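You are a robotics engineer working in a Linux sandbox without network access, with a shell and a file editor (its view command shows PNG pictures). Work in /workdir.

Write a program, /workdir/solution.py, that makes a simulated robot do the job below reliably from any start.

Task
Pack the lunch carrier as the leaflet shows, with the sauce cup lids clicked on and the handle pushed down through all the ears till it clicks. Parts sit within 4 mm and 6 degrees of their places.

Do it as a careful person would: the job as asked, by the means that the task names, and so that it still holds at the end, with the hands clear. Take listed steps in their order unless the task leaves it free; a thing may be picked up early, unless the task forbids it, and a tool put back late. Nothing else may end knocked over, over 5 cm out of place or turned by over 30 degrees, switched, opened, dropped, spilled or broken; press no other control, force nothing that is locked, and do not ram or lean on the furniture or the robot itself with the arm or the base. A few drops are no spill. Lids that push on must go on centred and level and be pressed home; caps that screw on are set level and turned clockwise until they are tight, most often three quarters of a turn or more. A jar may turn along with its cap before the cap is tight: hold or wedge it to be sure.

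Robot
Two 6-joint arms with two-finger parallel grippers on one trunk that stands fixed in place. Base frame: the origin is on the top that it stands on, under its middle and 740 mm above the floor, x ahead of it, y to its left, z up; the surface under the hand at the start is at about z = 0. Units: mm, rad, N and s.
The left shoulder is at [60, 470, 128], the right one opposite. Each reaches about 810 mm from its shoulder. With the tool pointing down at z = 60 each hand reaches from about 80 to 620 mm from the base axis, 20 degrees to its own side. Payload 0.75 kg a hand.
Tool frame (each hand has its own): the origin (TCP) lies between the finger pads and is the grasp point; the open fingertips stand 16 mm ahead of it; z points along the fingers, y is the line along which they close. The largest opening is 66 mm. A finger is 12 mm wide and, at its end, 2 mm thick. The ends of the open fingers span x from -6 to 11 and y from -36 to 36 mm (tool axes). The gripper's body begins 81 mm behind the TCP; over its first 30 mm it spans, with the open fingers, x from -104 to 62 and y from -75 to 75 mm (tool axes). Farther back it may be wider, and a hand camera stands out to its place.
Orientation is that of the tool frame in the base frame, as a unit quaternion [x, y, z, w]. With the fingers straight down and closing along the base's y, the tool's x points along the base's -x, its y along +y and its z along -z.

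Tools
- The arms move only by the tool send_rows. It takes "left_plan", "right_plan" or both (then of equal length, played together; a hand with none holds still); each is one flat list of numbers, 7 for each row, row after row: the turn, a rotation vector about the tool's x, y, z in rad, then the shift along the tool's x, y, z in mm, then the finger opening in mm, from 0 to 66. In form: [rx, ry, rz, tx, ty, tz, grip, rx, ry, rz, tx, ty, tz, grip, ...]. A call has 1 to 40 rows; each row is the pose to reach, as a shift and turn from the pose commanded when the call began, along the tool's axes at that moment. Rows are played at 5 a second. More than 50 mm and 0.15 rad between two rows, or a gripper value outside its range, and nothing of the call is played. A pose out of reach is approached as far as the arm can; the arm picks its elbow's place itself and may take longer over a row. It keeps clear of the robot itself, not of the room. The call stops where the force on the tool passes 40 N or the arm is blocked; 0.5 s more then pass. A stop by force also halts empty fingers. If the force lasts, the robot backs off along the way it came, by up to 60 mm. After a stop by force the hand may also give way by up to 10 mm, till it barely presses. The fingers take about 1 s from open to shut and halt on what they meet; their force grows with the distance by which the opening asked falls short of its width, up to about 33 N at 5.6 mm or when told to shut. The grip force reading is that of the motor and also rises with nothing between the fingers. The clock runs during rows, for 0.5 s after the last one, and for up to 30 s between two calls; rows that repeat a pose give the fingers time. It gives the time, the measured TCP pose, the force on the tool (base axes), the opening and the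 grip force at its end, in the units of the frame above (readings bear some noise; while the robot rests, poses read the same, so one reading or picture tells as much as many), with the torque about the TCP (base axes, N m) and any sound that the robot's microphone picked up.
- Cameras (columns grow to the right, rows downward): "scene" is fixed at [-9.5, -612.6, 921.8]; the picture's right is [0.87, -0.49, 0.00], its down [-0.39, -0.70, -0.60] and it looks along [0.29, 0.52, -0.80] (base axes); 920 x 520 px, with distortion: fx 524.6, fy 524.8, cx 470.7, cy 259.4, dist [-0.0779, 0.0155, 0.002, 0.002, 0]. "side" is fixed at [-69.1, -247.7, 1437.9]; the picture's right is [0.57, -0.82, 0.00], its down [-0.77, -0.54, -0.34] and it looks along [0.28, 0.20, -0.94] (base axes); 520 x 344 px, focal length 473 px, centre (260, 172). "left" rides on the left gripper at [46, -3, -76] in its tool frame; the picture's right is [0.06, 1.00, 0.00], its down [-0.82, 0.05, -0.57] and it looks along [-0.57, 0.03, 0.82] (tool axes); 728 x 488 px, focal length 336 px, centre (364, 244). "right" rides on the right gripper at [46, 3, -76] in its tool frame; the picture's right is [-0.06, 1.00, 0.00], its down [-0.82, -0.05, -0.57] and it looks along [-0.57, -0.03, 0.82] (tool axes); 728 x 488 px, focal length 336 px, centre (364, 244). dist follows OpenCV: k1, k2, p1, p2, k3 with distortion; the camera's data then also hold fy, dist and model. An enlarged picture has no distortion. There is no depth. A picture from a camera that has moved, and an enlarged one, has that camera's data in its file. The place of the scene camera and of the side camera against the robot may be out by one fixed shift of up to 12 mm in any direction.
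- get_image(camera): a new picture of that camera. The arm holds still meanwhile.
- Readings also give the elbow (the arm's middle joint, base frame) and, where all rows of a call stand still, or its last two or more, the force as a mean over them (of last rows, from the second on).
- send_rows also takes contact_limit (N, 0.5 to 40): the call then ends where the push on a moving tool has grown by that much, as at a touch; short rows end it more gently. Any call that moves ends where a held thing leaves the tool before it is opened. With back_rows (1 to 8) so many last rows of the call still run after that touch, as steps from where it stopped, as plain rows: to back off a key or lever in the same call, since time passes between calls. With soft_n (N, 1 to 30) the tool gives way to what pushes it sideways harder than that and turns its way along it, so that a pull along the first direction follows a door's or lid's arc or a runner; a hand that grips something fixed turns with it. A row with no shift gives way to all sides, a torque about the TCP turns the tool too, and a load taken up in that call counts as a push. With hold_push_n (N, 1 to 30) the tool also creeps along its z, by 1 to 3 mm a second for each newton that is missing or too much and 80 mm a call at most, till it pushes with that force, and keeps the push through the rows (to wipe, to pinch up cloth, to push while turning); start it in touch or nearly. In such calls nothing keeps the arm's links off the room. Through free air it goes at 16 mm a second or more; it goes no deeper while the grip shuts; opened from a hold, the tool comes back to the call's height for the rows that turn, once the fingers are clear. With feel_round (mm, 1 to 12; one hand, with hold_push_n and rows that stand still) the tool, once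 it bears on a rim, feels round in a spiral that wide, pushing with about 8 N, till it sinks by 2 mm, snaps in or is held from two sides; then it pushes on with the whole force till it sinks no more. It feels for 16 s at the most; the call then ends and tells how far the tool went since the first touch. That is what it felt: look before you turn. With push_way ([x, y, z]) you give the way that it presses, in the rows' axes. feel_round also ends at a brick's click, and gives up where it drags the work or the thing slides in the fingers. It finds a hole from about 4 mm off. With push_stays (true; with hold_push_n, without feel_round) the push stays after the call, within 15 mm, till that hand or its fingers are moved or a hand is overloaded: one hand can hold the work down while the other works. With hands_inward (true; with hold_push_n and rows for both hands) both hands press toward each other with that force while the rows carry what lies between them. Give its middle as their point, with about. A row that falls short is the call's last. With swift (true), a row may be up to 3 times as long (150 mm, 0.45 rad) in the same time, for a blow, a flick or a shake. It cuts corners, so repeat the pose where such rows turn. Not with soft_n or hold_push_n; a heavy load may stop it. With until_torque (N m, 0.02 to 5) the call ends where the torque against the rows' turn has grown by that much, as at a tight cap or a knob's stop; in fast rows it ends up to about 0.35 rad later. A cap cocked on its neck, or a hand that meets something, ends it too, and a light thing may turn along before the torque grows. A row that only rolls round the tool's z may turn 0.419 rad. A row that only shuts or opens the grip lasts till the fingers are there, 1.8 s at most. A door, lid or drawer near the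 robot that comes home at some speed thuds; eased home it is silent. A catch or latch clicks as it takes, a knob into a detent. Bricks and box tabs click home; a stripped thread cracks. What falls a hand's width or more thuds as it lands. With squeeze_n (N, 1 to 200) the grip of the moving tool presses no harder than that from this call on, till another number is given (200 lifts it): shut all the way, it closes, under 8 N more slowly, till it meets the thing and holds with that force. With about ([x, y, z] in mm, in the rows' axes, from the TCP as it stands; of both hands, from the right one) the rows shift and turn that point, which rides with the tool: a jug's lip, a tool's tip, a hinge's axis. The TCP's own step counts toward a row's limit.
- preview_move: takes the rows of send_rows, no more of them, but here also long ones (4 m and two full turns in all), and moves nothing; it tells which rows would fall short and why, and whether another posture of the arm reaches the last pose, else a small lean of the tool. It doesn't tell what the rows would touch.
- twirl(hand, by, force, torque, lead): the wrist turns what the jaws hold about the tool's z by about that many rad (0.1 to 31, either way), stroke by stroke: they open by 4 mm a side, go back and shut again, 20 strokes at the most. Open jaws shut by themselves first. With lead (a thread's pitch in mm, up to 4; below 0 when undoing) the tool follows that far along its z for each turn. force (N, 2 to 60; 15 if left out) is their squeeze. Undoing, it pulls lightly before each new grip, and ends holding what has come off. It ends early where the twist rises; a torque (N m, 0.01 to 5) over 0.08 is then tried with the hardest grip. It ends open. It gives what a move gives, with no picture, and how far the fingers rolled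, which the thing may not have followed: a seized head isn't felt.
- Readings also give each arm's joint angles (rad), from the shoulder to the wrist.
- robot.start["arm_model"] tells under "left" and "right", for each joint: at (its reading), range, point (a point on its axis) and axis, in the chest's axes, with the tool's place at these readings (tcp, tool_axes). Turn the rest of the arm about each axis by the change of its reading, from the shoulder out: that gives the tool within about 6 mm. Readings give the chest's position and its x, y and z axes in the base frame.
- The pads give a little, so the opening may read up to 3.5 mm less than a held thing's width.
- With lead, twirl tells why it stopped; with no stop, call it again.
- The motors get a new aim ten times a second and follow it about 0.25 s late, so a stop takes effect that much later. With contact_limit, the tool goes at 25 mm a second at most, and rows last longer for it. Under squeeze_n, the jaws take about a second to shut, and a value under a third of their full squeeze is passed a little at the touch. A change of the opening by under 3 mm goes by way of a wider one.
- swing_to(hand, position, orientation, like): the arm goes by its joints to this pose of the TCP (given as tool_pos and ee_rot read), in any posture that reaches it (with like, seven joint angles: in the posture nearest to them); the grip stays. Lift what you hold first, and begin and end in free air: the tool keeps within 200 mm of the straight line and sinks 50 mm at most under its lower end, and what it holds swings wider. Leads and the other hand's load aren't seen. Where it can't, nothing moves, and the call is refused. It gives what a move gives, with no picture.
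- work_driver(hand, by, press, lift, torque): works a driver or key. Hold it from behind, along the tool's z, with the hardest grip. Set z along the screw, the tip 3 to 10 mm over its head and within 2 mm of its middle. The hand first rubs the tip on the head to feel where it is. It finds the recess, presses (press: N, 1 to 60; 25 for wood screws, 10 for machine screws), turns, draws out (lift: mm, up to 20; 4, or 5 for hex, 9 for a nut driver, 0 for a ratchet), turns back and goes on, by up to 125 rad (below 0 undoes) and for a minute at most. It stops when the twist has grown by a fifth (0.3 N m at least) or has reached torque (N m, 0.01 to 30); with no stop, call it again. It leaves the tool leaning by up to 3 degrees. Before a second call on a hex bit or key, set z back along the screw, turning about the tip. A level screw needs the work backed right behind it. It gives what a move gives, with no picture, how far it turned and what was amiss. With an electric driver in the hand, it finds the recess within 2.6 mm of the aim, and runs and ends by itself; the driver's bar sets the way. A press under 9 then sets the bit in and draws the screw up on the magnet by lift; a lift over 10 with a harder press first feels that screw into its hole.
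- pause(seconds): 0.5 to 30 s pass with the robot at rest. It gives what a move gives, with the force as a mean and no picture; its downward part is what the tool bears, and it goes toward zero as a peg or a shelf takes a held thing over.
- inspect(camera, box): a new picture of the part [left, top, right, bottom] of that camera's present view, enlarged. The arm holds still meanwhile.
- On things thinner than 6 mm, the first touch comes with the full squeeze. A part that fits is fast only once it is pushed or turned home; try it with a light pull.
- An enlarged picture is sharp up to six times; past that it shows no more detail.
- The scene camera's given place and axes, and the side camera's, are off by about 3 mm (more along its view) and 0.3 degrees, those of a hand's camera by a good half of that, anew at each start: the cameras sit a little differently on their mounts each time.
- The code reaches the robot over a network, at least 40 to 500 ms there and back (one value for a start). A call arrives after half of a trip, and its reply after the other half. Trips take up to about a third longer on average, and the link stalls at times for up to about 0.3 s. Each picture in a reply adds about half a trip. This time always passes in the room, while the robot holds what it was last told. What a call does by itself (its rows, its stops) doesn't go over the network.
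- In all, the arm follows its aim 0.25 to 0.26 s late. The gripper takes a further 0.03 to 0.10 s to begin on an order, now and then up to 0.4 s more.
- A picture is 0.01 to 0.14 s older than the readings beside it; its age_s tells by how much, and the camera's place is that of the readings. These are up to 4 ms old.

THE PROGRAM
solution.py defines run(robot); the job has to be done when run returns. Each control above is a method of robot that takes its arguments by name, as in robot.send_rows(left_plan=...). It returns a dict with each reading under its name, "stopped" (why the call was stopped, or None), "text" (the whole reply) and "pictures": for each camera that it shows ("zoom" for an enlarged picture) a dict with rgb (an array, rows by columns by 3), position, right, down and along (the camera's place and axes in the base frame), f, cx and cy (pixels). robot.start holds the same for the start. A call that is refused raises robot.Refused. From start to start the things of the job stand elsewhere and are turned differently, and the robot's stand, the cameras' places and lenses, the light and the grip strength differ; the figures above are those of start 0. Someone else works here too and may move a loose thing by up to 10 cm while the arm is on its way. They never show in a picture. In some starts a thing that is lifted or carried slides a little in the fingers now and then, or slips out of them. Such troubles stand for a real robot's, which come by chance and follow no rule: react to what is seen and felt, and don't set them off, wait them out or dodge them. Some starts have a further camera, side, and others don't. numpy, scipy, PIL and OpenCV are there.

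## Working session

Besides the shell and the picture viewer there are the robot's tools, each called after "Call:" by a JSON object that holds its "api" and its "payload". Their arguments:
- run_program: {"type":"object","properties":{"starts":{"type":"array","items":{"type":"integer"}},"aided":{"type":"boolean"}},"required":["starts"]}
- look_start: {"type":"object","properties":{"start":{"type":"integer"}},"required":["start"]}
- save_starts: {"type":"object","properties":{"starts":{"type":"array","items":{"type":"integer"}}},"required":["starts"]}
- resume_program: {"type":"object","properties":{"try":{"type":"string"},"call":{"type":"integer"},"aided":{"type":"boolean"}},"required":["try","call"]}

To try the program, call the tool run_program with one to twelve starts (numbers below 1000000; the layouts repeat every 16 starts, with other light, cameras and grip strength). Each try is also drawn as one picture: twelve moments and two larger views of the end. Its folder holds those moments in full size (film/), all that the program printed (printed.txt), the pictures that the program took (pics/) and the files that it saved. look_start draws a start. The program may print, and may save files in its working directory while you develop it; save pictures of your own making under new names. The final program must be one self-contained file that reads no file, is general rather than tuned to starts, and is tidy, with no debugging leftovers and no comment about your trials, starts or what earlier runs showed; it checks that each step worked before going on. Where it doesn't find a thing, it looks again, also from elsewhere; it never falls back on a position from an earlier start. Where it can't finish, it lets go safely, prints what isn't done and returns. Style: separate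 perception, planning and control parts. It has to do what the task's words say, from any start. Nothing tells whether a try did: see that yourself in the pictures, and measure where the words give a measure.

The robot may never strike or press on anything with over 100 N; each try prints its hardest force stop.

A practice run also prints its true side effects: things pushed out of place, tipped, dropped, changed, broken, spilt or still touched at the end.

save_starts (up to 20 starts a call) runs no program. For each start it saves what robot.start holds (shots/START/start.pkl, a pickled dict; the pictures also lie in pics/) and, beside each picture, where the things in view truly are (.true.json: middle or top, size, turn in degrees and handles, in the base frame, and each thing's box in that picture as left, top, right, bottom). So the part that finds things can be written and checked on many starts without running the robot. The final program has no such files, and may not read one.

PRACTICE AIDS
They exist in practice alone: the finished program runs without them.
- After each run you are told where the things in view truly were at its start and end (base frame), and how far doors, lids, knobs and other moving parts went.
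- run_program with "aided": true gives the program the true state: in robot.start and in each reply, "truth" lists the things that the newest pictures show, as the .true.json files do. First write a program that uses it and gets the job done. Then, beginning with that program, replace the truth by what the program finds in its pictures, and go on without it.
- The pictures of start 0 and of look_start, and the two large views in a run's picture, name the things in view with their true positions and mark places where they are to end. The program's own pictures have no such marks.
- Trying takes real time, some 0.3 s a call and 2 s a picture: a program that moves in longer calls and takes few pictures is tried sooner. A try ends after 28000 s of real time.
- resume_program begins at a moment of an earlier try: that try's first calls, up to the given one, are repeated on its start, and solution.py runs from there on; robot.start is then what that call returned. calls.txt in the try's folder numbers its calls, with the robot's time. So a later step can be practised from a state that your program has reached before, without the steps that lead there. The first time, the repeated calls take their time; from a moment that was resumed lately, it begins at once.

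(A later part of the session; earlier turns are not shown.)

```bash
cd /workdir && wc -l src/*.py dev/harness.py && cat src/00_head.py src/05_sizes.py src/10_geometry.py
```

```text
   14 src/00_head.py
    9 src/05_sizes.py
  235 src/10_geometry.py
  242 src/20_table.py
  412 src/30_parts.py
  212 src/35_scene.py
  184 src/40_plan.py
  207 src/50_control.py
  321 src/60_job.py
  101 dev/harness.py
 1937 total
"""Packs the lunch carrier in the leaflet's order with two soft, roughly calibrated arms.

The seams of the table top serve as a ruler: every hand picture is registered to them, which
calibrates the arms as they work. Each part is looked at before it is gripped, in the hand and
after it is set down, and a step is repeated where it did not work.

Parts: geometry, perception, planning, control, the job. Units: mm, rad, N.
"""
import copy

import cv2
import numpy as np
from scipy.spatial.transform import Rotation

# The table and the gripper.
PLANK = 45.0
TABLE_AREA = (-60, 800, -750, 650)
WORK_AREA = (0, 600, -600, 600)
TIP = 16.0
OPEN = 66.0
FINGER_SECTIONS = [(16, (-1.5, 8.5), (0, 2)), (0, (-7, 12), (1.4, 10)), (-16, (-13, 15.5), (2.8, 17.5)),
                   (-36, (-20, 21), (4.5, 26.5)), (-48, (-25, 30), (6, 29.5)), (-62, (-25, 30), (7, 31))]


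# ======================================================================================
# Geometry
# ======================================================================================

UP = np.array([0.0, 0.0, 1.0])


class Trouble(Exception):
    """A step did not work."""


def rot(vector):
    return Rotation.from_rotvec(vector).as_matrix()


def rotvec(matrix):
    return Rotation.from_matrix(matrix).as_rotvec()


def unit(v):
    return v / np.maximum(np.linalg.norm(v, axis=-1, keepdims=True), 1e-9)


def wrap(x, period=2 * np.pi):
    return (x + period / 2) % period - period / 2


def heading(angle):
    return np.stack([np.cos(angle), np.sin(angle), 0.0 * angle], -1)


class Pose:
    """A rigid transform."""

    def __init__(self, p=(0, 0, 0), R=np.eye(3)):
        self.p = np.array(p, float)
        self.R = np.array(R, float)

    @staticmethod
    def flat(p, yaw=0.0):
        return Pose(p, rot(UP * yaw))

    def __matmul__(self, other):
        if isinstance(other, Pose):
            return Pose(self.p + self.R @ other.p, self.R @ other.R)
        return np.asarray(other, float) @ self.R.T + self.p

    @property
    def inv(self):
        return Pose(-self.p @ self.R, self.R.T)

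    @property
    def yaw(self):
        return np.arctan2(self.R[1, 0], self.R[0, 0])

    @property
    def tilt(self):
        return np.arccos(np.clip(self.R[2, 2], -1, 1))

    def raised(self, height):
        return Pose(self.p + UP * height, self.R)

    def backed(self, distance):
        return self @ Pose(-UP * distance)

    def turned(self, angle):
        return Pose(self.p, self.R @ rot(UP * angle))

    def moved(self, twist):
        """Shifted by twist[:3] and turned about its own origin by twist[3:], in world axes."""
        return Pose(self.p + twist[:3], rot(twist[3:]) @ self.R)

    def twist_to(self, other):
        return np.r_[other.p - self.p, rotvec(other.R @ self.R.T)]


def pointing(p, yaw, lean=0.0, toward=None):
    """A tool pose with the fingers down and the camera facing yaw; the fingers lean toward a heading."""
    toward = yaw if toward is None else toward
    return Pose(p, rot(heading(toward - np.pi / 2) * lean) @ rot(UP * yaw) @ np.diag([-1.0, 1.0, -1.0]))


def gap(a, b):
    """Distance of two poses seen from above."""
    return float(np.hypot(*(a.p - b.p)[:2]))


def robust_solve(residuals, x, prior, scales):
    """Least squares that ignores outliers; prior is the information matrix about x = 0.

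    Gives the solution and the information that the residuals hold about it."""
    x = np.array(x, float)
    for scale in scales:
        r = residuals(x)
        J = np.stack([(residuals(x + d) - r) / 1e-5 for d in 1e-5 * np.eye(len(x))], 1)
        weighted = J.T / (scale * (1 + (r / scale) ** 2 / 4)) ** 2
        info = weighted @ J
        x -= np.linalg.solve(info + prior, weighted @ r + prior @ x)
    return x, info


class Chain:
    """The nominal kinematics of one arm."""

    JOINTS = [0, 1, 3, 4, 5, 6]

    def __init__(self, model, chest):
        self.at = np.array(model["at"])[self.JOINTS]
        self.limits = np.array(model["range"])[self.JOINTS]
        self.points = np.array(model["point"])[self.JOINTS] + chest
        self.axes = unit(np.array(model["axis"])[self.JOINTS])
        self.home = Pose(np.add(model["tcp"], chest), rot(rotvec(np.transpose(model["tool_axes"]))))
        self.shoulder = self.points[1]

    def frames(self, q):
        """The tool's pose, and a point and the direction of each joint's axis."""
        link, points, axes = Pose(), [], []
        for point, axis, turn in zip(self.points, self.axes, rot(self.axes * (q - self.at)[:, None])):
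            points.append(link @ point)
            axes.append(link.R @ axis)
            link = link @ Pose(point - turn @ point, turn)
        return link @ self.home, np.array(points), np.array(axes)

    def tool(self, q):
        return self.frames(q)[0]

    def jacobian(self, q):
        tool, points, axes = self.frames(q)
        return tool, np.vstack([np.cross(axes, tool.p - points).T, axes.T])

    def weight_torques(self, q):
        """Rough torques of the arm's own weight in N m."""
        tool, points, axes = self.frames(q)
        centres = np.array([points[0], 0.3 * points[1] + 0.7 * points[2], (points[2] + points[3]) / 2,
                            (points[3] + points[4]) / 2, tool @ (0, 0, -160), tool @ (-10, 0, -100)])
        newtons = np.triu(np.tile([0.0, 7.8, 3.1, 4.0, 1.2, 5.9], (6, 1)))
        levers = newtons @ centres - newtons.sum(1)[:, None] * points
        return (axes * np.cross(UP, levers)).sum(1) / 1000

    def solve(self, pose, q):
        """Joint angles near q that reach the pose, or None."""
        q = np.array(q, float)
        for _ in range(25):
            tool, J = self.jacobian(q)
            step = np.linalg.lstsq(J, tool.twist_to(pose), rcond=None)[0]
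            size = np.abs(step).max()
            q += step * min(1.0, 0.5 / max(size, 1e-9))
            if size < 1e-4:
                return q
        return None

    def posture(self, pose):
        """Joint angles with the elbow up and the wrist unflipped that reach the pose, or None."""
        wrist = pose @ (self.home.inv @ self.points[4]) - self.shoulder
        if np.linalg.norm(wrist) > np.linalg.norm(np.diff(self.points[[1, 2, 4]], axis=0), axis=1).sum() - 8:
            return None
        at_home = self.points[4] - self.shoulder
        swing = np.arctan2(wrist[1], wrist[0]) - np.arctan2(at_home[1], at_home[0])
        q = np.array([self.at[0] + swing * self.axes[0, 2], 0.0, 1.7, 0.0, 1.3, 0.0])
        tool, _, axes = self.frames(q)
        q[5] = np.arctan2(axes[5] @ np.cross(tool.R[:, 0], pose.R[:, 0]), tool.R[:, 0] @ pose.R[:, 0])
        q = self.solve(pose, q)
        return None if q is None or self.margin(wrap(q)) < 0.05 else wrap(q)

    def margin(self, q):
        return min((q - self.limits[:, 0]).min(), (self.limits[:, 1] - q).min())


class Calibration:
    """Where an arm's tool and camera truly are, learnt from registered pictures.

    Unknowns, six each: joint offsets, joint sag, the camera's mount and the arm's foot."""

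    SPREAD = np.r_[0.015, 0.015, 0.015, 0.05, 0.05, 0.05, 1e-6, 0.001, 0.001, 0.01, 0.01, 0.01,
                   1.7, 1.7, 1.7, 0.005, 0.005, 0.005, 10, 10, 4, 0.008, 0.008, 0.008]
    NOISE = np.diag(np.r_[[0.2] * 3, [0.0008] * 3] ** 2)

    def __init__(self, chain, mount):
        self.chain = chain
        self.given_mount = mount
        self.x = np.zeros(24)
        self.covariance = np.diag(self.SPREAD ** 2)
        self.fixes = []

    def _foot(self, x):
        return Pose(self.chain.points[0]).moved(x[18:]) @ Pose(-self.chain.points[0])

    def _bend(self, q, x):
        return x[:6] + x[6:12] * self.chain.weight_torques(q)

    def mount(self, x=None):
        return self.given_mount.moved((self.x if x is None else x)[12:18])

    def tool(self, q, x=None):
        x = self.x if x is None else x
        return self._foot(x) @ self.chain.tool(q + self._bend(q, x))

    def joints(self, pose, near=None):
        """The joint readings at which the tool truly has this pose, or None."""
        local = self._foot(self.x).inv @ pose
        q = self.chain.posture(local) if near is None else self.chain.solve(local, near + self.x[:6])
        return None if q is None else q - self._bend(q - self._bend(q - self.x[:6], self.x), self.x)

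    def _camera_and_slope(self, q):
        camera = self.tool(q) @ self.mount()
        tried = [self.x + d for d in np.diag(self.SPREAD * 1e-3)]
        slope = np.stack([camera.twist_to(self.tool(q, x) @ self.mount(x)) for x in tried], 1)
        return camera, slope / (self.SPREAD * 1e-3)

    def expect_camera(self, q):
        """The camera's pose and its covariance."""
        camera, slope = self._camera_and_slope(q)
        return camera, slope @ self.covariance @ slope.T + 4 * self.NOISE

    def learn(self, q, camera, covariance):
        """Takes in that the camera was seen at this pose while the joints read q."""
        self.fixes.append({"q": q, "camera": camera, "info": np.linalg.inv(covariance + self.NOISE)})
        early = len(self.fixes) <= 8
        for _ in range(2 if early else 1):
            for fix in self.fixes if early else self.fixes[-1:]:
                expected, fix["slope"] = self._camera_and_slope(fix["q"])
                fix["value"] = expected.twist_to(fix["camera"]) + fix["slope"] @ self.x
            weights = np.ones(len(self.fixes))
            for _ in range(4):
                info, pull = np.diag(self.SPREAD ** -2.0), np.zeros(24)
                for weight, fix in zip(weights, self.fixes):
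                    gain = weight * fix["slope"].T @ fix["info"]
                    info += gain @ fix["slope"]
                    pull += gain @ fix["value"]
                self.covariance = np.linalg.inv(info)
                self.x = self.covariance @ pull
                misses = [fix["value"] - fix["slope"] @ self.x for fix in self.fixes]
                weights = [1 / (1 + m @ fix["info"] @ m / 25) for m, fix in zip(misses, self.fixes)]
```

```bash
cd /workdir && cat src/20_table.py src/30_parts.py
```

```text
# ======================================================================================
# Perception: pictures and the table
# ======================================================================================

def ramp(x, zero, one):
    return np.clip((x - zero) / (one - zero), 0, 1)


def finger_points(opening):
    """Corners of both fingers in the tool frame, as an array [finger, point, axis]."""
    one = np.array([(x, opening / 2 + y, z) for z, xs, ys in FINGER_SECTIONS for x in xs for y in ys])
    return np.stack([one, one * (1, -1, 1)])


class View:
    """A picture with its camera's pose."""

    def __init__(self, picture):
        self.rgb = np.asarray(picture["rgb"])
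        self.size = np.array(self.rgb.shape[1::-1])
        self.focal = np.array([picture["f"], picture.get("fy", picture["f"])], float)
        self.centre = np.array([picture["cx"], picture["cy"]]) - 0.5
        axes = np.stack([picture["right"], picture["down"], picture["along"]], 1)
        self.pose = Pose(picture["position"], rot(rotvec(axes)))
        self.free = np.ones(self.rgb.shape[:2], np.uint8)
        self.wood = self.screen = None
        self.tones = {}

    def within(self, frame):
        """The same picture with its camera's pose told in another frame."""
        other = copy.copy(self)
        other.pose = frame.inv @ self.pose
        return other

    def into(self, tin):
        """The same picture for a look at what lies in a tin, whose walls hide some of it."""
        other, camera = copy.copy(self), tin.pose.inv @ self.pose
        other.screen = lambda before_camera: tin.shape.hides(camera @ before_camera, camera.p)
        return other

    def project(self, points):
        local = self.pose.inv @ points
        return self.centre + self.focal * local[..., :2] / np.maximum(local[..., 2:], 0.1)

    def read(self, image, pixels):
        """The image's values at a 2-D array of pixels, and which of these are in sight."""
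        pixels = pixels.astype(np.float32)
        return (cv2.remap(image, pixels, None, cv2.INTER_LINEAR, borderMode=cv2.BORDER_REPLICATE),
                cv2.remap(self.free, pixels, None, cv2.INTER_NEAREST) > 0)

    def hide(self, points, border=5):
        """Marks what lies behind a convex body as out of sight."""
        hull = cv2.convexHull(np.clip(self.project(points), -9000, 9000).astype(np.int32))
        cv2.fillConvexPoly(self.free, hull, 0)
        cv2.polylines(self.free, [hull], True, 0, 2 * border)

    def hide_fingers(self, tool, opening):
        for finger in tool @ finger_points(opening):
            for i in range(0, len(finger) - 4, 4):
                self.hide(finger[i:i + 8])

    def box_around(self, points):
        """The part of the picture that shows these points, for an enlargement."""
        pixels = np.clip(self.project(points), 0, self.size)
        low, high = pixels.min(0), pixels.max(0)
        half = self.size / 2 * np.clip(((high - low) / self.size).max(), 1 / 6, 0.9)
        middle = np.clip((low + high) / 2, half, self.size - half)
        return [int(v) for v in np.r_[middle - half, middle + half]]


def meet_level(camera, directions, z=0.0):
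    rays = directions @ camera.R.T
    return camera.p + rays * (z - camera.p[2]) / np.minimum(rays[..., 2:], -1e-3)


def level_grid(area, z, step):
    """Points [x index, y index, axis] that cover area = (x0, x1, y0, y1) at a height."""
    x, y = np.meshgrid(np.arange(area[0], area[1], step), np.arange(area[2], area[3], step), indexing="ij")
    return np.stack([x, y, np.full(x.shape, float(z))], -1)


def top_view(view, image, area, z, step, coarsest):
    """The image as seen from straight above, where a pixel spans less than coarsest mm.

    Gives the grid, the values and where they are valid, or None if nothing is in sight."""
    def sample(grid):
        values, seen = view.read(image, view.project(grid))
        span = ((grid - view.pose.p) ** 2).sum(-1) / max(view.pose.p[2] - z, 1.0) / view.focal[0]
        return grid, values, seen & (span < coarsest)

    grid, _, seen = sample(level_grid(area, z, 10.0))
    if seen.sum() < 9:
        return None
    low, high = grid[seen].min(0) - 10, grid[seen].max(0) + 10
    return sample(level_grid((low[0], high[0], low[1], high[1]), z, step))


def find_seams(view):
    """Camera rays to the dark lines along and across the planks; also notes the wood's colour."""
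    nothing = [np.zeros((0, 3))] * 2
    top = top_view(view, cv2.GaussianBlur(view.rgb.astype(np.float32), (0, 0), 0.6), TABLE_AREA, 0, 1.0, 3.5)
    if top is None:
        return nothing
    grid, image, seen = top
    log = np.log(image + 8)
    smooth = cv2.GaussianBlur(log, (0, 0), 1.5)
    warm, yellow = smooth[..., 0] - smooth[..., 1], smooth[..., 1] - smooth[..., 2]
    brown = seen & (warm > 0.27) & (warm < 0.7) & (yellow > 0.35) & (yellow < 1.35) & (image[..., 0] > 45)
    if brown.sum() < 1500:
        return nothing
    wood = view.wood = np.median(smooth[brown], 0)
    bare = (seen & (abs(warm - wood[0] + wood[1]) < 0.13) & (abs(yellow - wood[1] + wood[2]) < 0.35)
            & (smooth[..., 0] > wood[0] - 0.9))
    bare = cv2.erode(bare.astype(np.uint8), np.ones((9, 9), np.uint8), borderValue=0) > 0
    grey = cv2.GaussianBlur(log[..., :2].mean(-1), (0, 0), 1.4)
    rays = []
    for axis, blur in enumerate([(3, 0.1), (0.1, 3)]):
        line = cv2.GaussianBlur(grey, (0, 0), sigmaX=blur[0], sigmaY=blur[1])
        curve = np.roll(line, 1, axis) + np.roll(line, -1, axis) - 2 * line
        depth = np.minimum(np.roll(line, 4, axis), np.roll(line, -4, axis)) - line
        after, before = np.roll(curve, -1, axis), np.roll(curve, 1, axis)
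        peak = bare & (curve > after) & (curve >= before) & (depth > 0.045)
        points = grid[peak]
        points[:, axis] += 0.5 * (after - before)[peak] / (2 * curve - after - before)[peak]
        rays.append(unit(view.pose.inv @ points))
    return rays


def thinned(rows, count):
    return rows[np.linspace(0, len(rows) - 1, count).astype(int)] if len(rows) > count else rows


def off_nearest(x, marks):
    if len(marks) == 0:
        return np.full(x.shape, 1e3)
    return x - marks[np.abs(x[..., None] - marks).argmin(-1)]


class Table:
    """The seams between the planks, mapped from enlarged pictures of one fixed camera."""

    def __init__(self, views):
        rays = [find_seams(view) for view in views]
        along, across = (np.vstack([r[i] for r in rays]) for i in (0, 1))
        if len(along) < 500:
            raise Trouble("the seams of the table are not to be seen")
        given = views[0].pose
        middle = np.array([300.0, 0.0, 0.0])
        few = thinned(along, 4000)

        def camera(x):
            return Pose(middle + rot(x[2:]) @ (given.p - middle) * (1 + x[1]), rot(x[2:]) @ given.R)

        def rhythm(x):
            return np.exp(2j * np.pi * meet_level(camera(x), few)[:, 0] / PLANK).mean()

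        tried = np.arange(-0.05, 0.051, 0.005)
        x = max((np.array([0, scale, 0, 0, yaw]) for scale in tried for yaw in tried), key=lambda x: abs(rhythm(x)))
        x[0] = np.angle(rhythm(x)) * PLANK / (2 * np.pi)
        x, _ = robust_solve(lambda x: wrap(meet_level(camera(x), few)[:, 0] - x[0], PLANK), x,
                            1e-6 * np.eye(5), [3, 3, 2, 1, 1, 1])
        self.camera = camera(x)
        self.wood = np.median([view.wood for view in views if view.wood is not None], 0)
        for view in views:
            view.pose, view.wood = self.camera, self.wood
        self.seams = x[0] + PLANK * np.arange(-3, 20)
        xs = meet_level(self.camera, along)[:, 0]
        for i, seam in enumerate(self.seams):
            near = xs[abs(xs - seam) < 1.5]
            if len(near) > 60:
                self.seams[i] = np.median(near)
        self.ends, self.end_planks = np.zeros(0), []
        self._add_ends(meet_level(self.camera, across))

    def _add_ends(self, points):
        """Notes the rows of plank ends among these points, and which planks end there."""
        for _ in range(12):
            points = points[abs(off_nearest(points[:, 1], self.ends)) > 6]
            if len(points) < 50:
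                return
            ys = np.sort(points[:, 1])
            y = ys[np.argmax(np.searchsorted(ys, ys + 0.7) - np.searchsorted(ys, ys - 0.7))]
            row = abs(points[:, 1] - y) < 0.9
            planks = np.flatnonzero(np.bincount(np.searchsorted(self.seams, points[row, 0])) > 22)
            if len(planks) >= 2 and np.ptp(planks) >= 2:
                self.ends = np.r_[self.ends, np.median(points[row, 1])]
                self.end_planks.append(planks)
            points = points[~row]

    def _search(self, start, along, across, covariance):
        """A coarse camera pose for an arm that is not calibrated yet."""
        steps = np.radians(np.arange(-10, 10.1, 1.25))
        turns = np.stack(np.meshgrid(steps, steps, steps), -1).reshape(-1, 3)
        shifts = turns @ np.linalg.solve(covariance[3:, 3:], covariance[3:, :3])
        rays = np.einsum("nij,kj->nki", rot(turns), thinned(along, 250) @ start.R.T)
        reach = -rays[..., 0] / rays[..., 2]
        prior, best = np.linalg.inv(covariance + np.diag(np.r_[[9.0] * 3, [1e-4] * 3])), (-np.inf, None)
        for dz in (-16, -8, 0, 8, 16):
            places = start.p + shifts + UP * dz
            rhythm = np.exp(2j * np.pi * (places[:, :1] + reach * places[:, 2:] - self.seams[10]) / PLANK).mean(1)
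            twists = np.c_[places - start.p, turns]
            twists[:, 0] -= np.angle(rhythm) * PLANK / (2 * np.pi)
            scores = abs(rhythm) - 0.002 * ((twists @ prior) * twists).sum(1)
            if scores.max() > best[0]:
                best = scores.max(), twists[scores.argmax()]
        x, _ = robust_solve(lambda x: self._misses(start.moved(x), along, across[:0]), best[1], prior,
                            [3, 3, 2, 1, 0.5, 0.3])
        points = meet_level(start.moved(x), across)

        def support(shift):
            planks = np.searchsorted(self.seams, points[:, 0] + shift[0])
            hits = sum(((abs(points[:, 1] + shift[1] - y) < 1.2) * (0.3 + np.isin(planks, there))).sum()
                       for y, there in zip(self.ends, self.end_planks))
            return hits - 1.5 * (x + shift) @ prior @ (x + shift)

        return x + max((np.array([dx, dy, 0, 0, 0, 0]) for dx in (-PLANK, 0, PLANK)
                        for dy in np.arange(-45.0, 45.0)), key=support)

    def _misses(self, camera, along, across):
        points = meet_level(camera, np.vstack([along, across]))
        misses = np.r_[off_nearest(points[:len(along), 0], self.seams), off_nearest(points[len(along):, 1], self.ends)]
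        return misses / np.hypot(1, ((points - camera.p) ** 2).sum(1) / camera.p[2] / 480)

    def register(self, view, covariance):
        """Corrects the view's pose by the seams in it. Gives its new covariance, or None."""
        start = view.pose
        along, across = find_seams(view)
        if len(along) < 200:
            return None
        along, across = thinned(along, 700), thinned(across, 200)
        unsure = np.trace(covariance[3:, 3:]) > 0.012 ** 2 or np.trace(covariance[:3, :3]) > 4 ** 2
        for coarse in [True] if unsure else [False, True]:
            x = self._search(start, along, across, covariance) if coarse else np.zeros(6)
            loose = np.linalg.inv(9 * covariance)
            x, info = robust_solve(lambda x: self._misses(start.moved(x), along, across), x, loose,
                                   [2, 2, 1, 1, 0.5, 0.3, 0.2, 0.15, 0.15])
            if np.mean(abs(self._misses(start.moved(x), along, across[:0])) < 0.3) > 0.55:
                view.pose = start.moved(x)
                return np.linalg.inv(info / 10 + loose)
        return None

# ======================================================================================
# Perception: the parts
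# ======================================================================================

def tone(view, name):
    """One of the picture's features as an image with values of about 0 to 1."""
    if name not in view.tones:
        r, g, b = cv2.split(cv2.GaussianBlur(view.rgb.astype(np.float32), (0, 0), 0.7) + 8)
        wr, wg, wb = np.exp(view.wood)

        def redder():
            return (r - g) / np.maximum(r - b, 0.3 * (wr - wb)) - (wr - wg) / (wr - wb)

        def slopes():
            return [cv2.Sobel(np.log(c + 25), cv2.CV_32F, dx, 1 - dx) for c in (r, g, b) for dx in (0, 1)]

        view.tones[name] = {
            "contrast": lambda: np.log1p(2 * np.linalg.norm(slopes(), axis=0)),
            "light": lambda: g / wg,
            "steel": lambda: b / wg,
            "navy": lambda: ramp(b / r, 0.65, 1.0) * ramp(g / wg, 1.1, 0.75),
            "pale": lambda: ramp(abs(np.log(r / b)), 0.7, 0.4) * ramp(g / wg, 0.6, 0.9),
            "red": lambda: ramp((r - 1.7 * g + 0.7 * b) / r, 0.3, 0.7) * ramp(b / r, 0.75, 0.6),
            "teal": lambda: ramp((g - r) / wg, 0.1, 0.6),
            "yellow": lambda: ramp(redder(), -0.12, -0.2) * ramp(b / g, 0.6, 0.4),
            "rosewood": lambda: ramp(redder(), 0.03, 0.11) * ramp(redder(), 0.38, 0.3) * ramp(b / r, 0.75, 0.6),
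            "warm": lambda: ramp(b / r, 0.8, 0.4),
            "crust": lambda: ramp((r + 2 * g - 3 * b) / (wr + 2 * wg - 3 * wb), 0.95, 1.6),
        }[name]().astype(np.float32)
    return view.tones[name]


class Edge:
    """A stretch of a part's outline: a thin line of a tone, or the border of an area of it.

    The tone lies to the left of the tangents; a border is shifted to the right by swell."""

    def __init__(self, points, tangents, name, line=0.0, swell=0.0, least=0.15):
        self.points, self.tangents = points, np.broadcast_to(tangents, points.shape)
        self.name, self.line, self.swell, self.least = name, line, swell, least

    @staticmethod
    def circle(radius, z, name, count=90, **more):
        angles = np.linspace(0, 2 * np.pi, count, endpoint=False)
        return Edge(radius * heading(angles) + z * UP, heading(angles + np.pi / 2), name, **more)

    @staticmethod
    def strokes(ends, name, count=6, **more):
        ends = np.array(ends, float)
        points = np.linspace(ends[:, 0], ends[:, 1], count, axis=1).reshape(-1, 3)
        return Edge(points, np.repeat(unit(ends[:, 1] - ends[:, 0]), count, 0), name, **more)

    @staticmethod
    def silhouette(body, eye, name, count=70, **more):
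        """The outline of a convex cloud of points as seen from the eye."""
        along = unit(body.mean(0) - eye)
        right = unit(np.cross(along, (0.6, 0.8, 0.01)))
        flat = (body - eye) @ np.c_[right, np.cross(right, along)] / ((body - eye) @ along)[:, None]
        corners = cv2.convexHull((1000 * flat).astype(np.float32), returnPoints=False)[:, 0]
        corners = np.r_[corners, corners[0]]
        run = np.r_[0, np.cumsum(np.linalg.norm(np.diff(flat[corners], axis=0), axis=1))]
        at = np.interp(np.linspace(0, run[-1], count, endpoint=False), run, np.arange(len(run)))
< truncated lines 305-328 >
... = world[:, None] + across[:, None] * (offsets + self.swell)[:, None]
        values, seen = view.read(tone(view, self.name), view.project(probes))
        values = cv2.blur(values, (side // 2 * 2 + 1, 1))
        before, middle, after = values[:, :-2 * side], values[:, side:-side], values[:, 2 * side:]
        response = middle - (before + after) / 2 - abs(before - after) / 3 if self.line else before - after
        offsets = offsets[side:-side]
        best = 1 + (response * (1 - 0.4 * (offsets / offsets[-1]) ** 2))[:, 1:-1].argmax(1)
        low, top, high = (response[np.arange(len(best)), best + i] for i in (-1, 0, 1))
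        found = offsets[best] + step * np.clip(0.5 * (high - low) / np.maximum(2 * top - low - high, 1e-6), -1, 1)
        normals = unit(np.cross(rays + across * found[:, None], tangents))
        planes = np.c_[normals, normals @ view.pose.p] / np.hypot(0.15 + distance / 2500, 0.3 * pixel)
        seen = (seen & ~view.screen(view.pose.inv @ probes) if view.screen else seen).all(1)
        good = seen & (top > self.least) & (abs(found) < reach)
        return np.c_[self.points[ahead], planes][good], int(seen.sum())


def fit_outline(shape, pose, views, spread, reaches=(5.0, 2.5, 1.5)):
    """Fits a shape's outline to the pictures; spread is the doubt about its pose, as a twist.

    Gives the pose, the share of the outline in sight that agrees with it, and the pose's covariance."""
    prior, x = np.diag(np.array(spread, float) ** -2.0), np.zeros(6)
    for reach in reaches:
        now = pose.moved(x)
        matches = [edge.match(now, view, reach) for view in views for edge in shape.outline(now.inv @ view.pose.p)]
        matches = [(rows, count) for rows, count in matches if count]
        if sum(len(rows) for rows, _ in matches) < 12:
            return pose, 0.0, np.linalg.inv(prior)
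        rows = np.vstack([rows for rows, _ in matches])

        def misses(x):
            return (pose.moved(x) @ rows[:, :3] * rows[:, 3:6]).sum(1) - rows[:, 6]

        x, info = robust_solve(misses, x, 4 * prior, [2 * reach, reach, reach / 1.5, reach / 1.5])
    share = (abs(misses(x)) < 2.5).sum() / sum(count for _, count in matches)
    return pose.moved(x), share, np.linalg.inv(info / 4 + prior)


class Map:
    """Pictures laid over each other as seen from above, at the height of a part's telling feature."""

    def __init__(self, views, area, z, step):
        self.step = step
        self.grid = level_grid(np.add(area, (-70, 70, -70, 70)), z, step).astype(np.float32)
        self.layers = []
        for view in views:
            pixels = view.project(self.grid).astype(np.float32)
            span = ((self.grid - view.pose.p) ** 2).sum(-1) / max(view.pose.p[2] - z, 1.0) / view.focal[0]
            weight = view.read(view.free, pixels)[1] * ramp(span, 1.8 + step, 1.2).astype(np.float32)
            self.layers.append((view, pixels, weight))
        self.weight = sum(weight for _, _, weight in self.layers)
        self.seen = (self.weight > 0.1).astype(np.float32)

    def tone(self, name, prepare=lambda image: image):
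        total = sum(weight * prepare(view.read(tone(view, name), pixels)[0]) for view, pixels, weight in self.layers)
        return total / (self.weight + 0.03 * min(len(self.layers), 12))

    def offsets(self, reach):
        steps = self.step * np.arange(-int(reach / self.step) - 1, int(reach / self.step) + 2)
        return np.meshgrid(steps, steps, indexing="ij")

    def mean(self, image, mask, least=0.55):
        """The image's mean under a sliding mask, lessened where little of the mask is in sight."""
        kernel = (mask / mask.sum()).astype(np.float32)
        total, seen = (cv2.filter2D(a, -1, kernel, borderType=cv2.BORDER_CONSTANT) for a in (image * self.seen, self.seen))
        return total / np.maximum(seen, least)

    def ring(self, image, inner, outer, least=0.55):
        radius = np.hypot(*self.offsets(outer))
        return self.mean(image, (radius >= inner) & (radius <= outer), least)

    def bar(self, image, length, width, border):
        """How well a bar of this size stands out at its best turn, and that turn."""
        x, y = self.offsets(np.hypot(length, width) / 2 + 3 * border)
        turns, scores = np.radians(np.arange(0, 180, 12)), []
        for turn in turns:
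            out = np.maximum(abs(x * np.cos(turn) + y * np.sin(turn)) - length / 2,
                             abs(y * np.cos(turn) - x * np.sin(turn)) - width / 2)
            scores.append(self.mean(image, out < 0, 0.8) - self.mean(image, abs(out - 1.5 * border) < border / 2, 0.3))
        return np.max(scores, 0), turns[np.argmax(scores, 0)]


def widened(image):
    return cv2.dilate(image, cv2.getStructuringElement(cv2.MORPH_CROSS, (3, 3)))


def thin_lines(image):
    lines = cv2.morphologyEx(image, cv2.MORPH_TOPHAT, cv2.getStructuringElement(cv2.MORPH_ELLIPSE, (7, 7)))
    return widened(ramp(lines, 0.08, 0.25))


class Shape:
    """What a kind of part looks like. Its origin is the middle of its foot.

    score() tells where a map at the height level, with cells step mm wide, shows it (above least);
    outline() gives the edges that a camera sees from a place in the part's own frame."""

    step, least = 2.0, 0.4
    round = clicks = False
    foot = 0.0

    def hull(self):
        return np.vstack([Edge.circle(self.radius, z, "", 12).points for z in (0, self.height)])

    def columns(self):
        """Upright cylinders that enclose the part, as rows of x, y, top and radius."""
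        return np.array([[0, 0, self.height, self.radius]])

    def feet(self):
        """The points that have to be over their places when the part is set down."""
        return np.outer([0] if self.round else [-1, 1], (self.radius, 0, 0))

    def turn(self, pose, views):
        return pose

    def rest(self, pose, views):
        return pose


class Tin(Shape):
    """A tin; its x axis runs through the ears."""

    radius, height, level = 62.0, 52.0, 51.0
    RIM, BEAD, FLOOR, PITCH, DIVIDER, EAR = 59.25, 1.75, 7.0, 46.3, 36.5, 42.0

    def __init__(self, colour, divided=True):
        self.colour, self.divided = colour, divided

    def score(self, chart):
        navy = chart.tone("navy", widened)
        rim = chart.ring(navy, 58, 60.5, 0.45) - chart.ring(navy, 49, 53, 0.2)
        return rim * ramp(chart.ring(chart.tone("pale"), 50, 55, 0.2), 0.2, 0.5), None

    def columns(self):
        return np.array([[0, 0, self.height, self.radius], [60, 0, self.EAR, 14], [-60, 0, self.EAR, 14]])

    def _clear_of_wall(self, points, eye):
        on_rim = points + (eye - points) * (self.level - points[..., 2:]) / (eye[2] - points[..., 2:])
        return np.linalg.norm(on_rim[..., :2], axis=-1)

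    def hides(self, points, eye):
        """Which points in the tin lie behind its wall or its divider."""
        way = points[..., 1] / (points[..., 1] - eye[1] + 1e-9)
        behind = (way > 0) & (way < 1) & (points[..., 2] + way * (eye[2] - points[..., 2]) < self.DIVIDER + 1)
        return behind | (self._clear_of_wall(points, eye) > 56.5)

    def marks(self, eye):
        """The edges that tell how the tin is turned."""
        bars = [[(68.6, -8, self.EAR), (68.6, 8, self.EAR)]] + [[(62.5, y, self.EAR), (66.5, y, self.EAR)] for y in (-10.2, 10.2)]
        ears = Edge.strokes(np.vstack([bars, np.multiply(bars, (-1, -1, 1))]), "steel", line=1.0, least=0.08)
        edges = [ears.only(self._clear_of_wall(ears.points, eye) > 62.5)]
        if self.divided:
            wall = Edge.strokes([[(-53, 0, self.DIVIDER), (53, 0, self.DIVIDER)]], "light", 40, line=1.0, least=0.03)
            edges.append(wall.only(self._clear_of_wall(wall.points, eye) < 55))
        return edges

    def outline(self, eye):
        return [Edge.circle(self.RIM, 50.9, "light", swell=-self.BEAD)] + self.marks(eye)

    def turn(self, pose, views):
        """The pose turned about the tin's axis to where its marks show best."""
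        def strength(turned, view):
            total = 0.0
            for edge in self.marks(turned.inv @ view.pose.p):
                if len(edge.points):
                    sides = edge.points[:, None] + np.cross(edge.tangents, UP)[:, None] * np.array([[-3], [0], [3]])
                    values, seen = view.read(tone(view, edge.name), view.project(turned @ sides))
                    lines = values[:, 1] - 0.75 * values[:, ::2].max(1) - 0.25 * values[:, ::2].min(1)
                    total += (np.clip(lines, -0.05, 0.2) * seen.all(1)).sum()
            return total

        tried = [pose.turned(turn) for turn in np.radians(np.arange(-90, 90, 1.5))]
        return max(tried, key=lambda turned: sum(strength(turned, view) for view in views))

    def likeness(self, pose, views):
        """How much of the wall in sight has this tin's colour."""
        total, count = 0.0, 1
        for view in views:
            wall, eye = Edge.circle(59, 26, self.colour).points, pose.inv @ view.pose.p
            wall = wall[((eye - wall)[:, :2] * wall[:, :2]).sum(1) > 59 * 0.25 * eye[2]]
            if len(wall):
                values, seen = view.read(tone(view, self.colour), view.project(pose @ wall)[None])
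                total, count = total + values[seen].sum(), count + seen.sum()
        return total / count


class Cup(Shape):
    radius, height, level, step, round = 22.0, 31.0, 31.0, 1.0, True

    def score(self, chart):
        lines = chart.tone("steel", thin_lines)
        return chart.ring(lines, 20.7, 21.9, 0.7) - 1.5 * chart.ring(lines, 0, 16, 0.2), None

    def outline(self, eye):
        return [Edge.circle(21.3, self.height, "steel", 60, line=0.7, least=0.08)]


class PackedCup(Cup):
    def score(self, chart):
        warm = chart.tone("warm") - chart.tone("red")
        return chart.ring(warm, 0, 19, 0.7) - chart.ring(warm, 22, 26, 0.2), None

    def outline(self, eye):
        return [Edge.circle(20.5, self.height, "warm", 60)]


class CupLid(Shape):
    radius, height, level, round, clicks = 25.0, 11.5, 7.0, True, True
    SEAT = 23.0

    def score(self, chart):
        red = chart.tone("red")
        return chart.ring(red, 0, 23, 0.7) - chart.ring(red, 29, 36, 0.2), None

    def outline(self, eye):
        top, foot = (Edge.circle(self.radius, z, "red", 60) for z in (self.height - 0.5, 0.5))
        facing = top.points[:, :2] @ eye[:2] > self.radius ** 2
        shiny = unit(eye - foot.points)[:, 2] > 0.88
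        return [top.only(~facing), foot.only(facing & ~shiny)]


class TinLid(Shape):
    radius, height, level, round = 61.0, 34.0, 10.0, True

    def score(self, chart):
        teal = chart.tone("teal")
        return chart.ring(teal, 25, 57) - chart.ring(teal, 63, 70, 0.2), None

    def outline(self, eye):
        return [Edge.circle(59.0, 7.3, "teal")]


def spindle(stations, z, flatness=1.0):
    """Points on a round body along the x axis; stations are (x, radius) for one half of it."""
    angles = np.linspace(0, 2 * np.pi, 32, endpoint=False)
    return np.array([(sign * x, radius * np.cos(a), z + flatness * radius * np.sin(a))
                     for x, radius in stations for sign in (-1, 1) for a in angles])


class Roll(Shape):
    """A spring roll; its x axis runs along it."""

    radius, height, level = 38.0, 25.0, 14.0
    TONE, DISH = "crust", 4.0
    BODY = spindle([(10, 15), (31, 14.8), (35.5, 13), (38, 6)], 12.5, 25 / 30)

    def columns(self):
        return np.array([[x, 0, self.height, 17] for x in (-24, 0, 24)])

    def score(self, chart):
        return chart.bar(chart.tone(self.TONE), 68, 22, 8)

    def outline(self, eye):
        return [Edge.silhouette(self.BODY, eye, self.TONE)]

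    def rest(self, pose, views):
        """The pose at the height of what the roll lies on: the pale dish or the table."""
        beside = pose @ Edge.strokes([[(-25, y, 0), (25, y, 0)] for y in (-28, 28)], "").points
        reads = [view.read(tone(view, "pale"), view.project(beside)[None]) for view in views]
        pale = sum(values[seen].sum() for values, seen in reads) > 0.3 * sum(seen.sum() for _, seen in reads)
        return pose.raised(self.DISH * pale - pose.p[2])


class PackedRoll(Roll):
    TONE = "warm"
    rest = Shape.rest


class Handle(Shape):
    """The carrier's handle; its origin lies between the tips of its legs and its x axis runs through them."""

    radius, height, level, least, foot, clicks = 66.0, 194.0, 184.5, 0.35, 10.0, True
    SEAT = 19.0
    GRIP = spindle([(0, 9.5), (25, 9.2), (52, 7.5)], level)

    LEGS = np.array([[(x + dx, sign * y, z) for y, z in ((2, 0), (7, 15), (7, 184)) for sign in (-1, 1)
                      for dx in (-1.25, 1.25)] for x in (-64.75, 64.75)])
    BAR = np.array([(x, y, z) for x in (-63.5, 63.5) for y in (-7, 7) for z in (153.5, 156)])

    def hull(self):
        return np.array([(x, y, z) for x in (-66, 66) for y in (-7, 7) for z in (0, 100, self.height)], float)

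    def columns(self):
        return np.array([[x, 0, self.height, 16] for x in np.linspace(-56, 56, 6)])

    def score(self, chart):
        return chart.bar(chart.tone("rosewood"), 104, 15, 8)

    def outline(self, eye):
        return [Edge.silhouette(self.GRIP, eye, "rosewood")]


class WholeHandle(Handle):
    """The handle with its legs, which mirror their surroundings and show only by their edges."""

    def steel(self, eye):
        return [Edge.silhouette(body, eye, "contrast", 90, line=0.5, least=0.1) for body in (*self.LEGS, self.BAR)]

    def outline(self, eye):
        return super().outline(eye) + self.steel(eye)

    def swing(self, pose, views):
        """The pose swung about the grip to where the legs show best."""
        pivot = UP * self.level
        swings = rot(np.radians([(x, y, 0) for x in np.arange(-12, 12.1, 0.3) for y in np.arange(-6, 6.1, 0.2)]))
        score = 0.0
        for view in views:
            points = np.vstack([edge.points for edge in self.steel(pose.inv @ view.pose.p)[:2]])
            swung = pose @ ((points - pivot) @ swings.transpose(0, 2, 1) + pivot)
            values, seen = view.read(tone(view, "contrast"), view.project(swung))
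            score += (np.minimum(values, 1.0) * seen).sum(1)
        return pose @ Pose(pivot, swings[np.argmax(score)]) @ Pose(-pivot)


def candidates(shape, views, area=WORK_AREA, foot=0.0):
    """Poses at which the pictures show the shape, each with its score, the likeliest first."""
    chart = Map(views, area, foot + shape.level, shape.step)
    score, turns = shape.score(chart)
    x, y = chart.grid[..., 0], chart.grid[..., 1]
    score = score * ((x > area[0]) & (x < area[1]) & (y > area[2]) & (y < area[3]))
    found = []
    while score.max() > shape.least:
        at = np.unravel_index(score.argmax(), score.shape)
        found.append((score[at], Pose.flat((x[at], y[at], foot), 0.0 if turns is None else turns[at])))
        score = score * (np.hypot(x - x[at], y - y[at]) > shape.radius)
    return found
```

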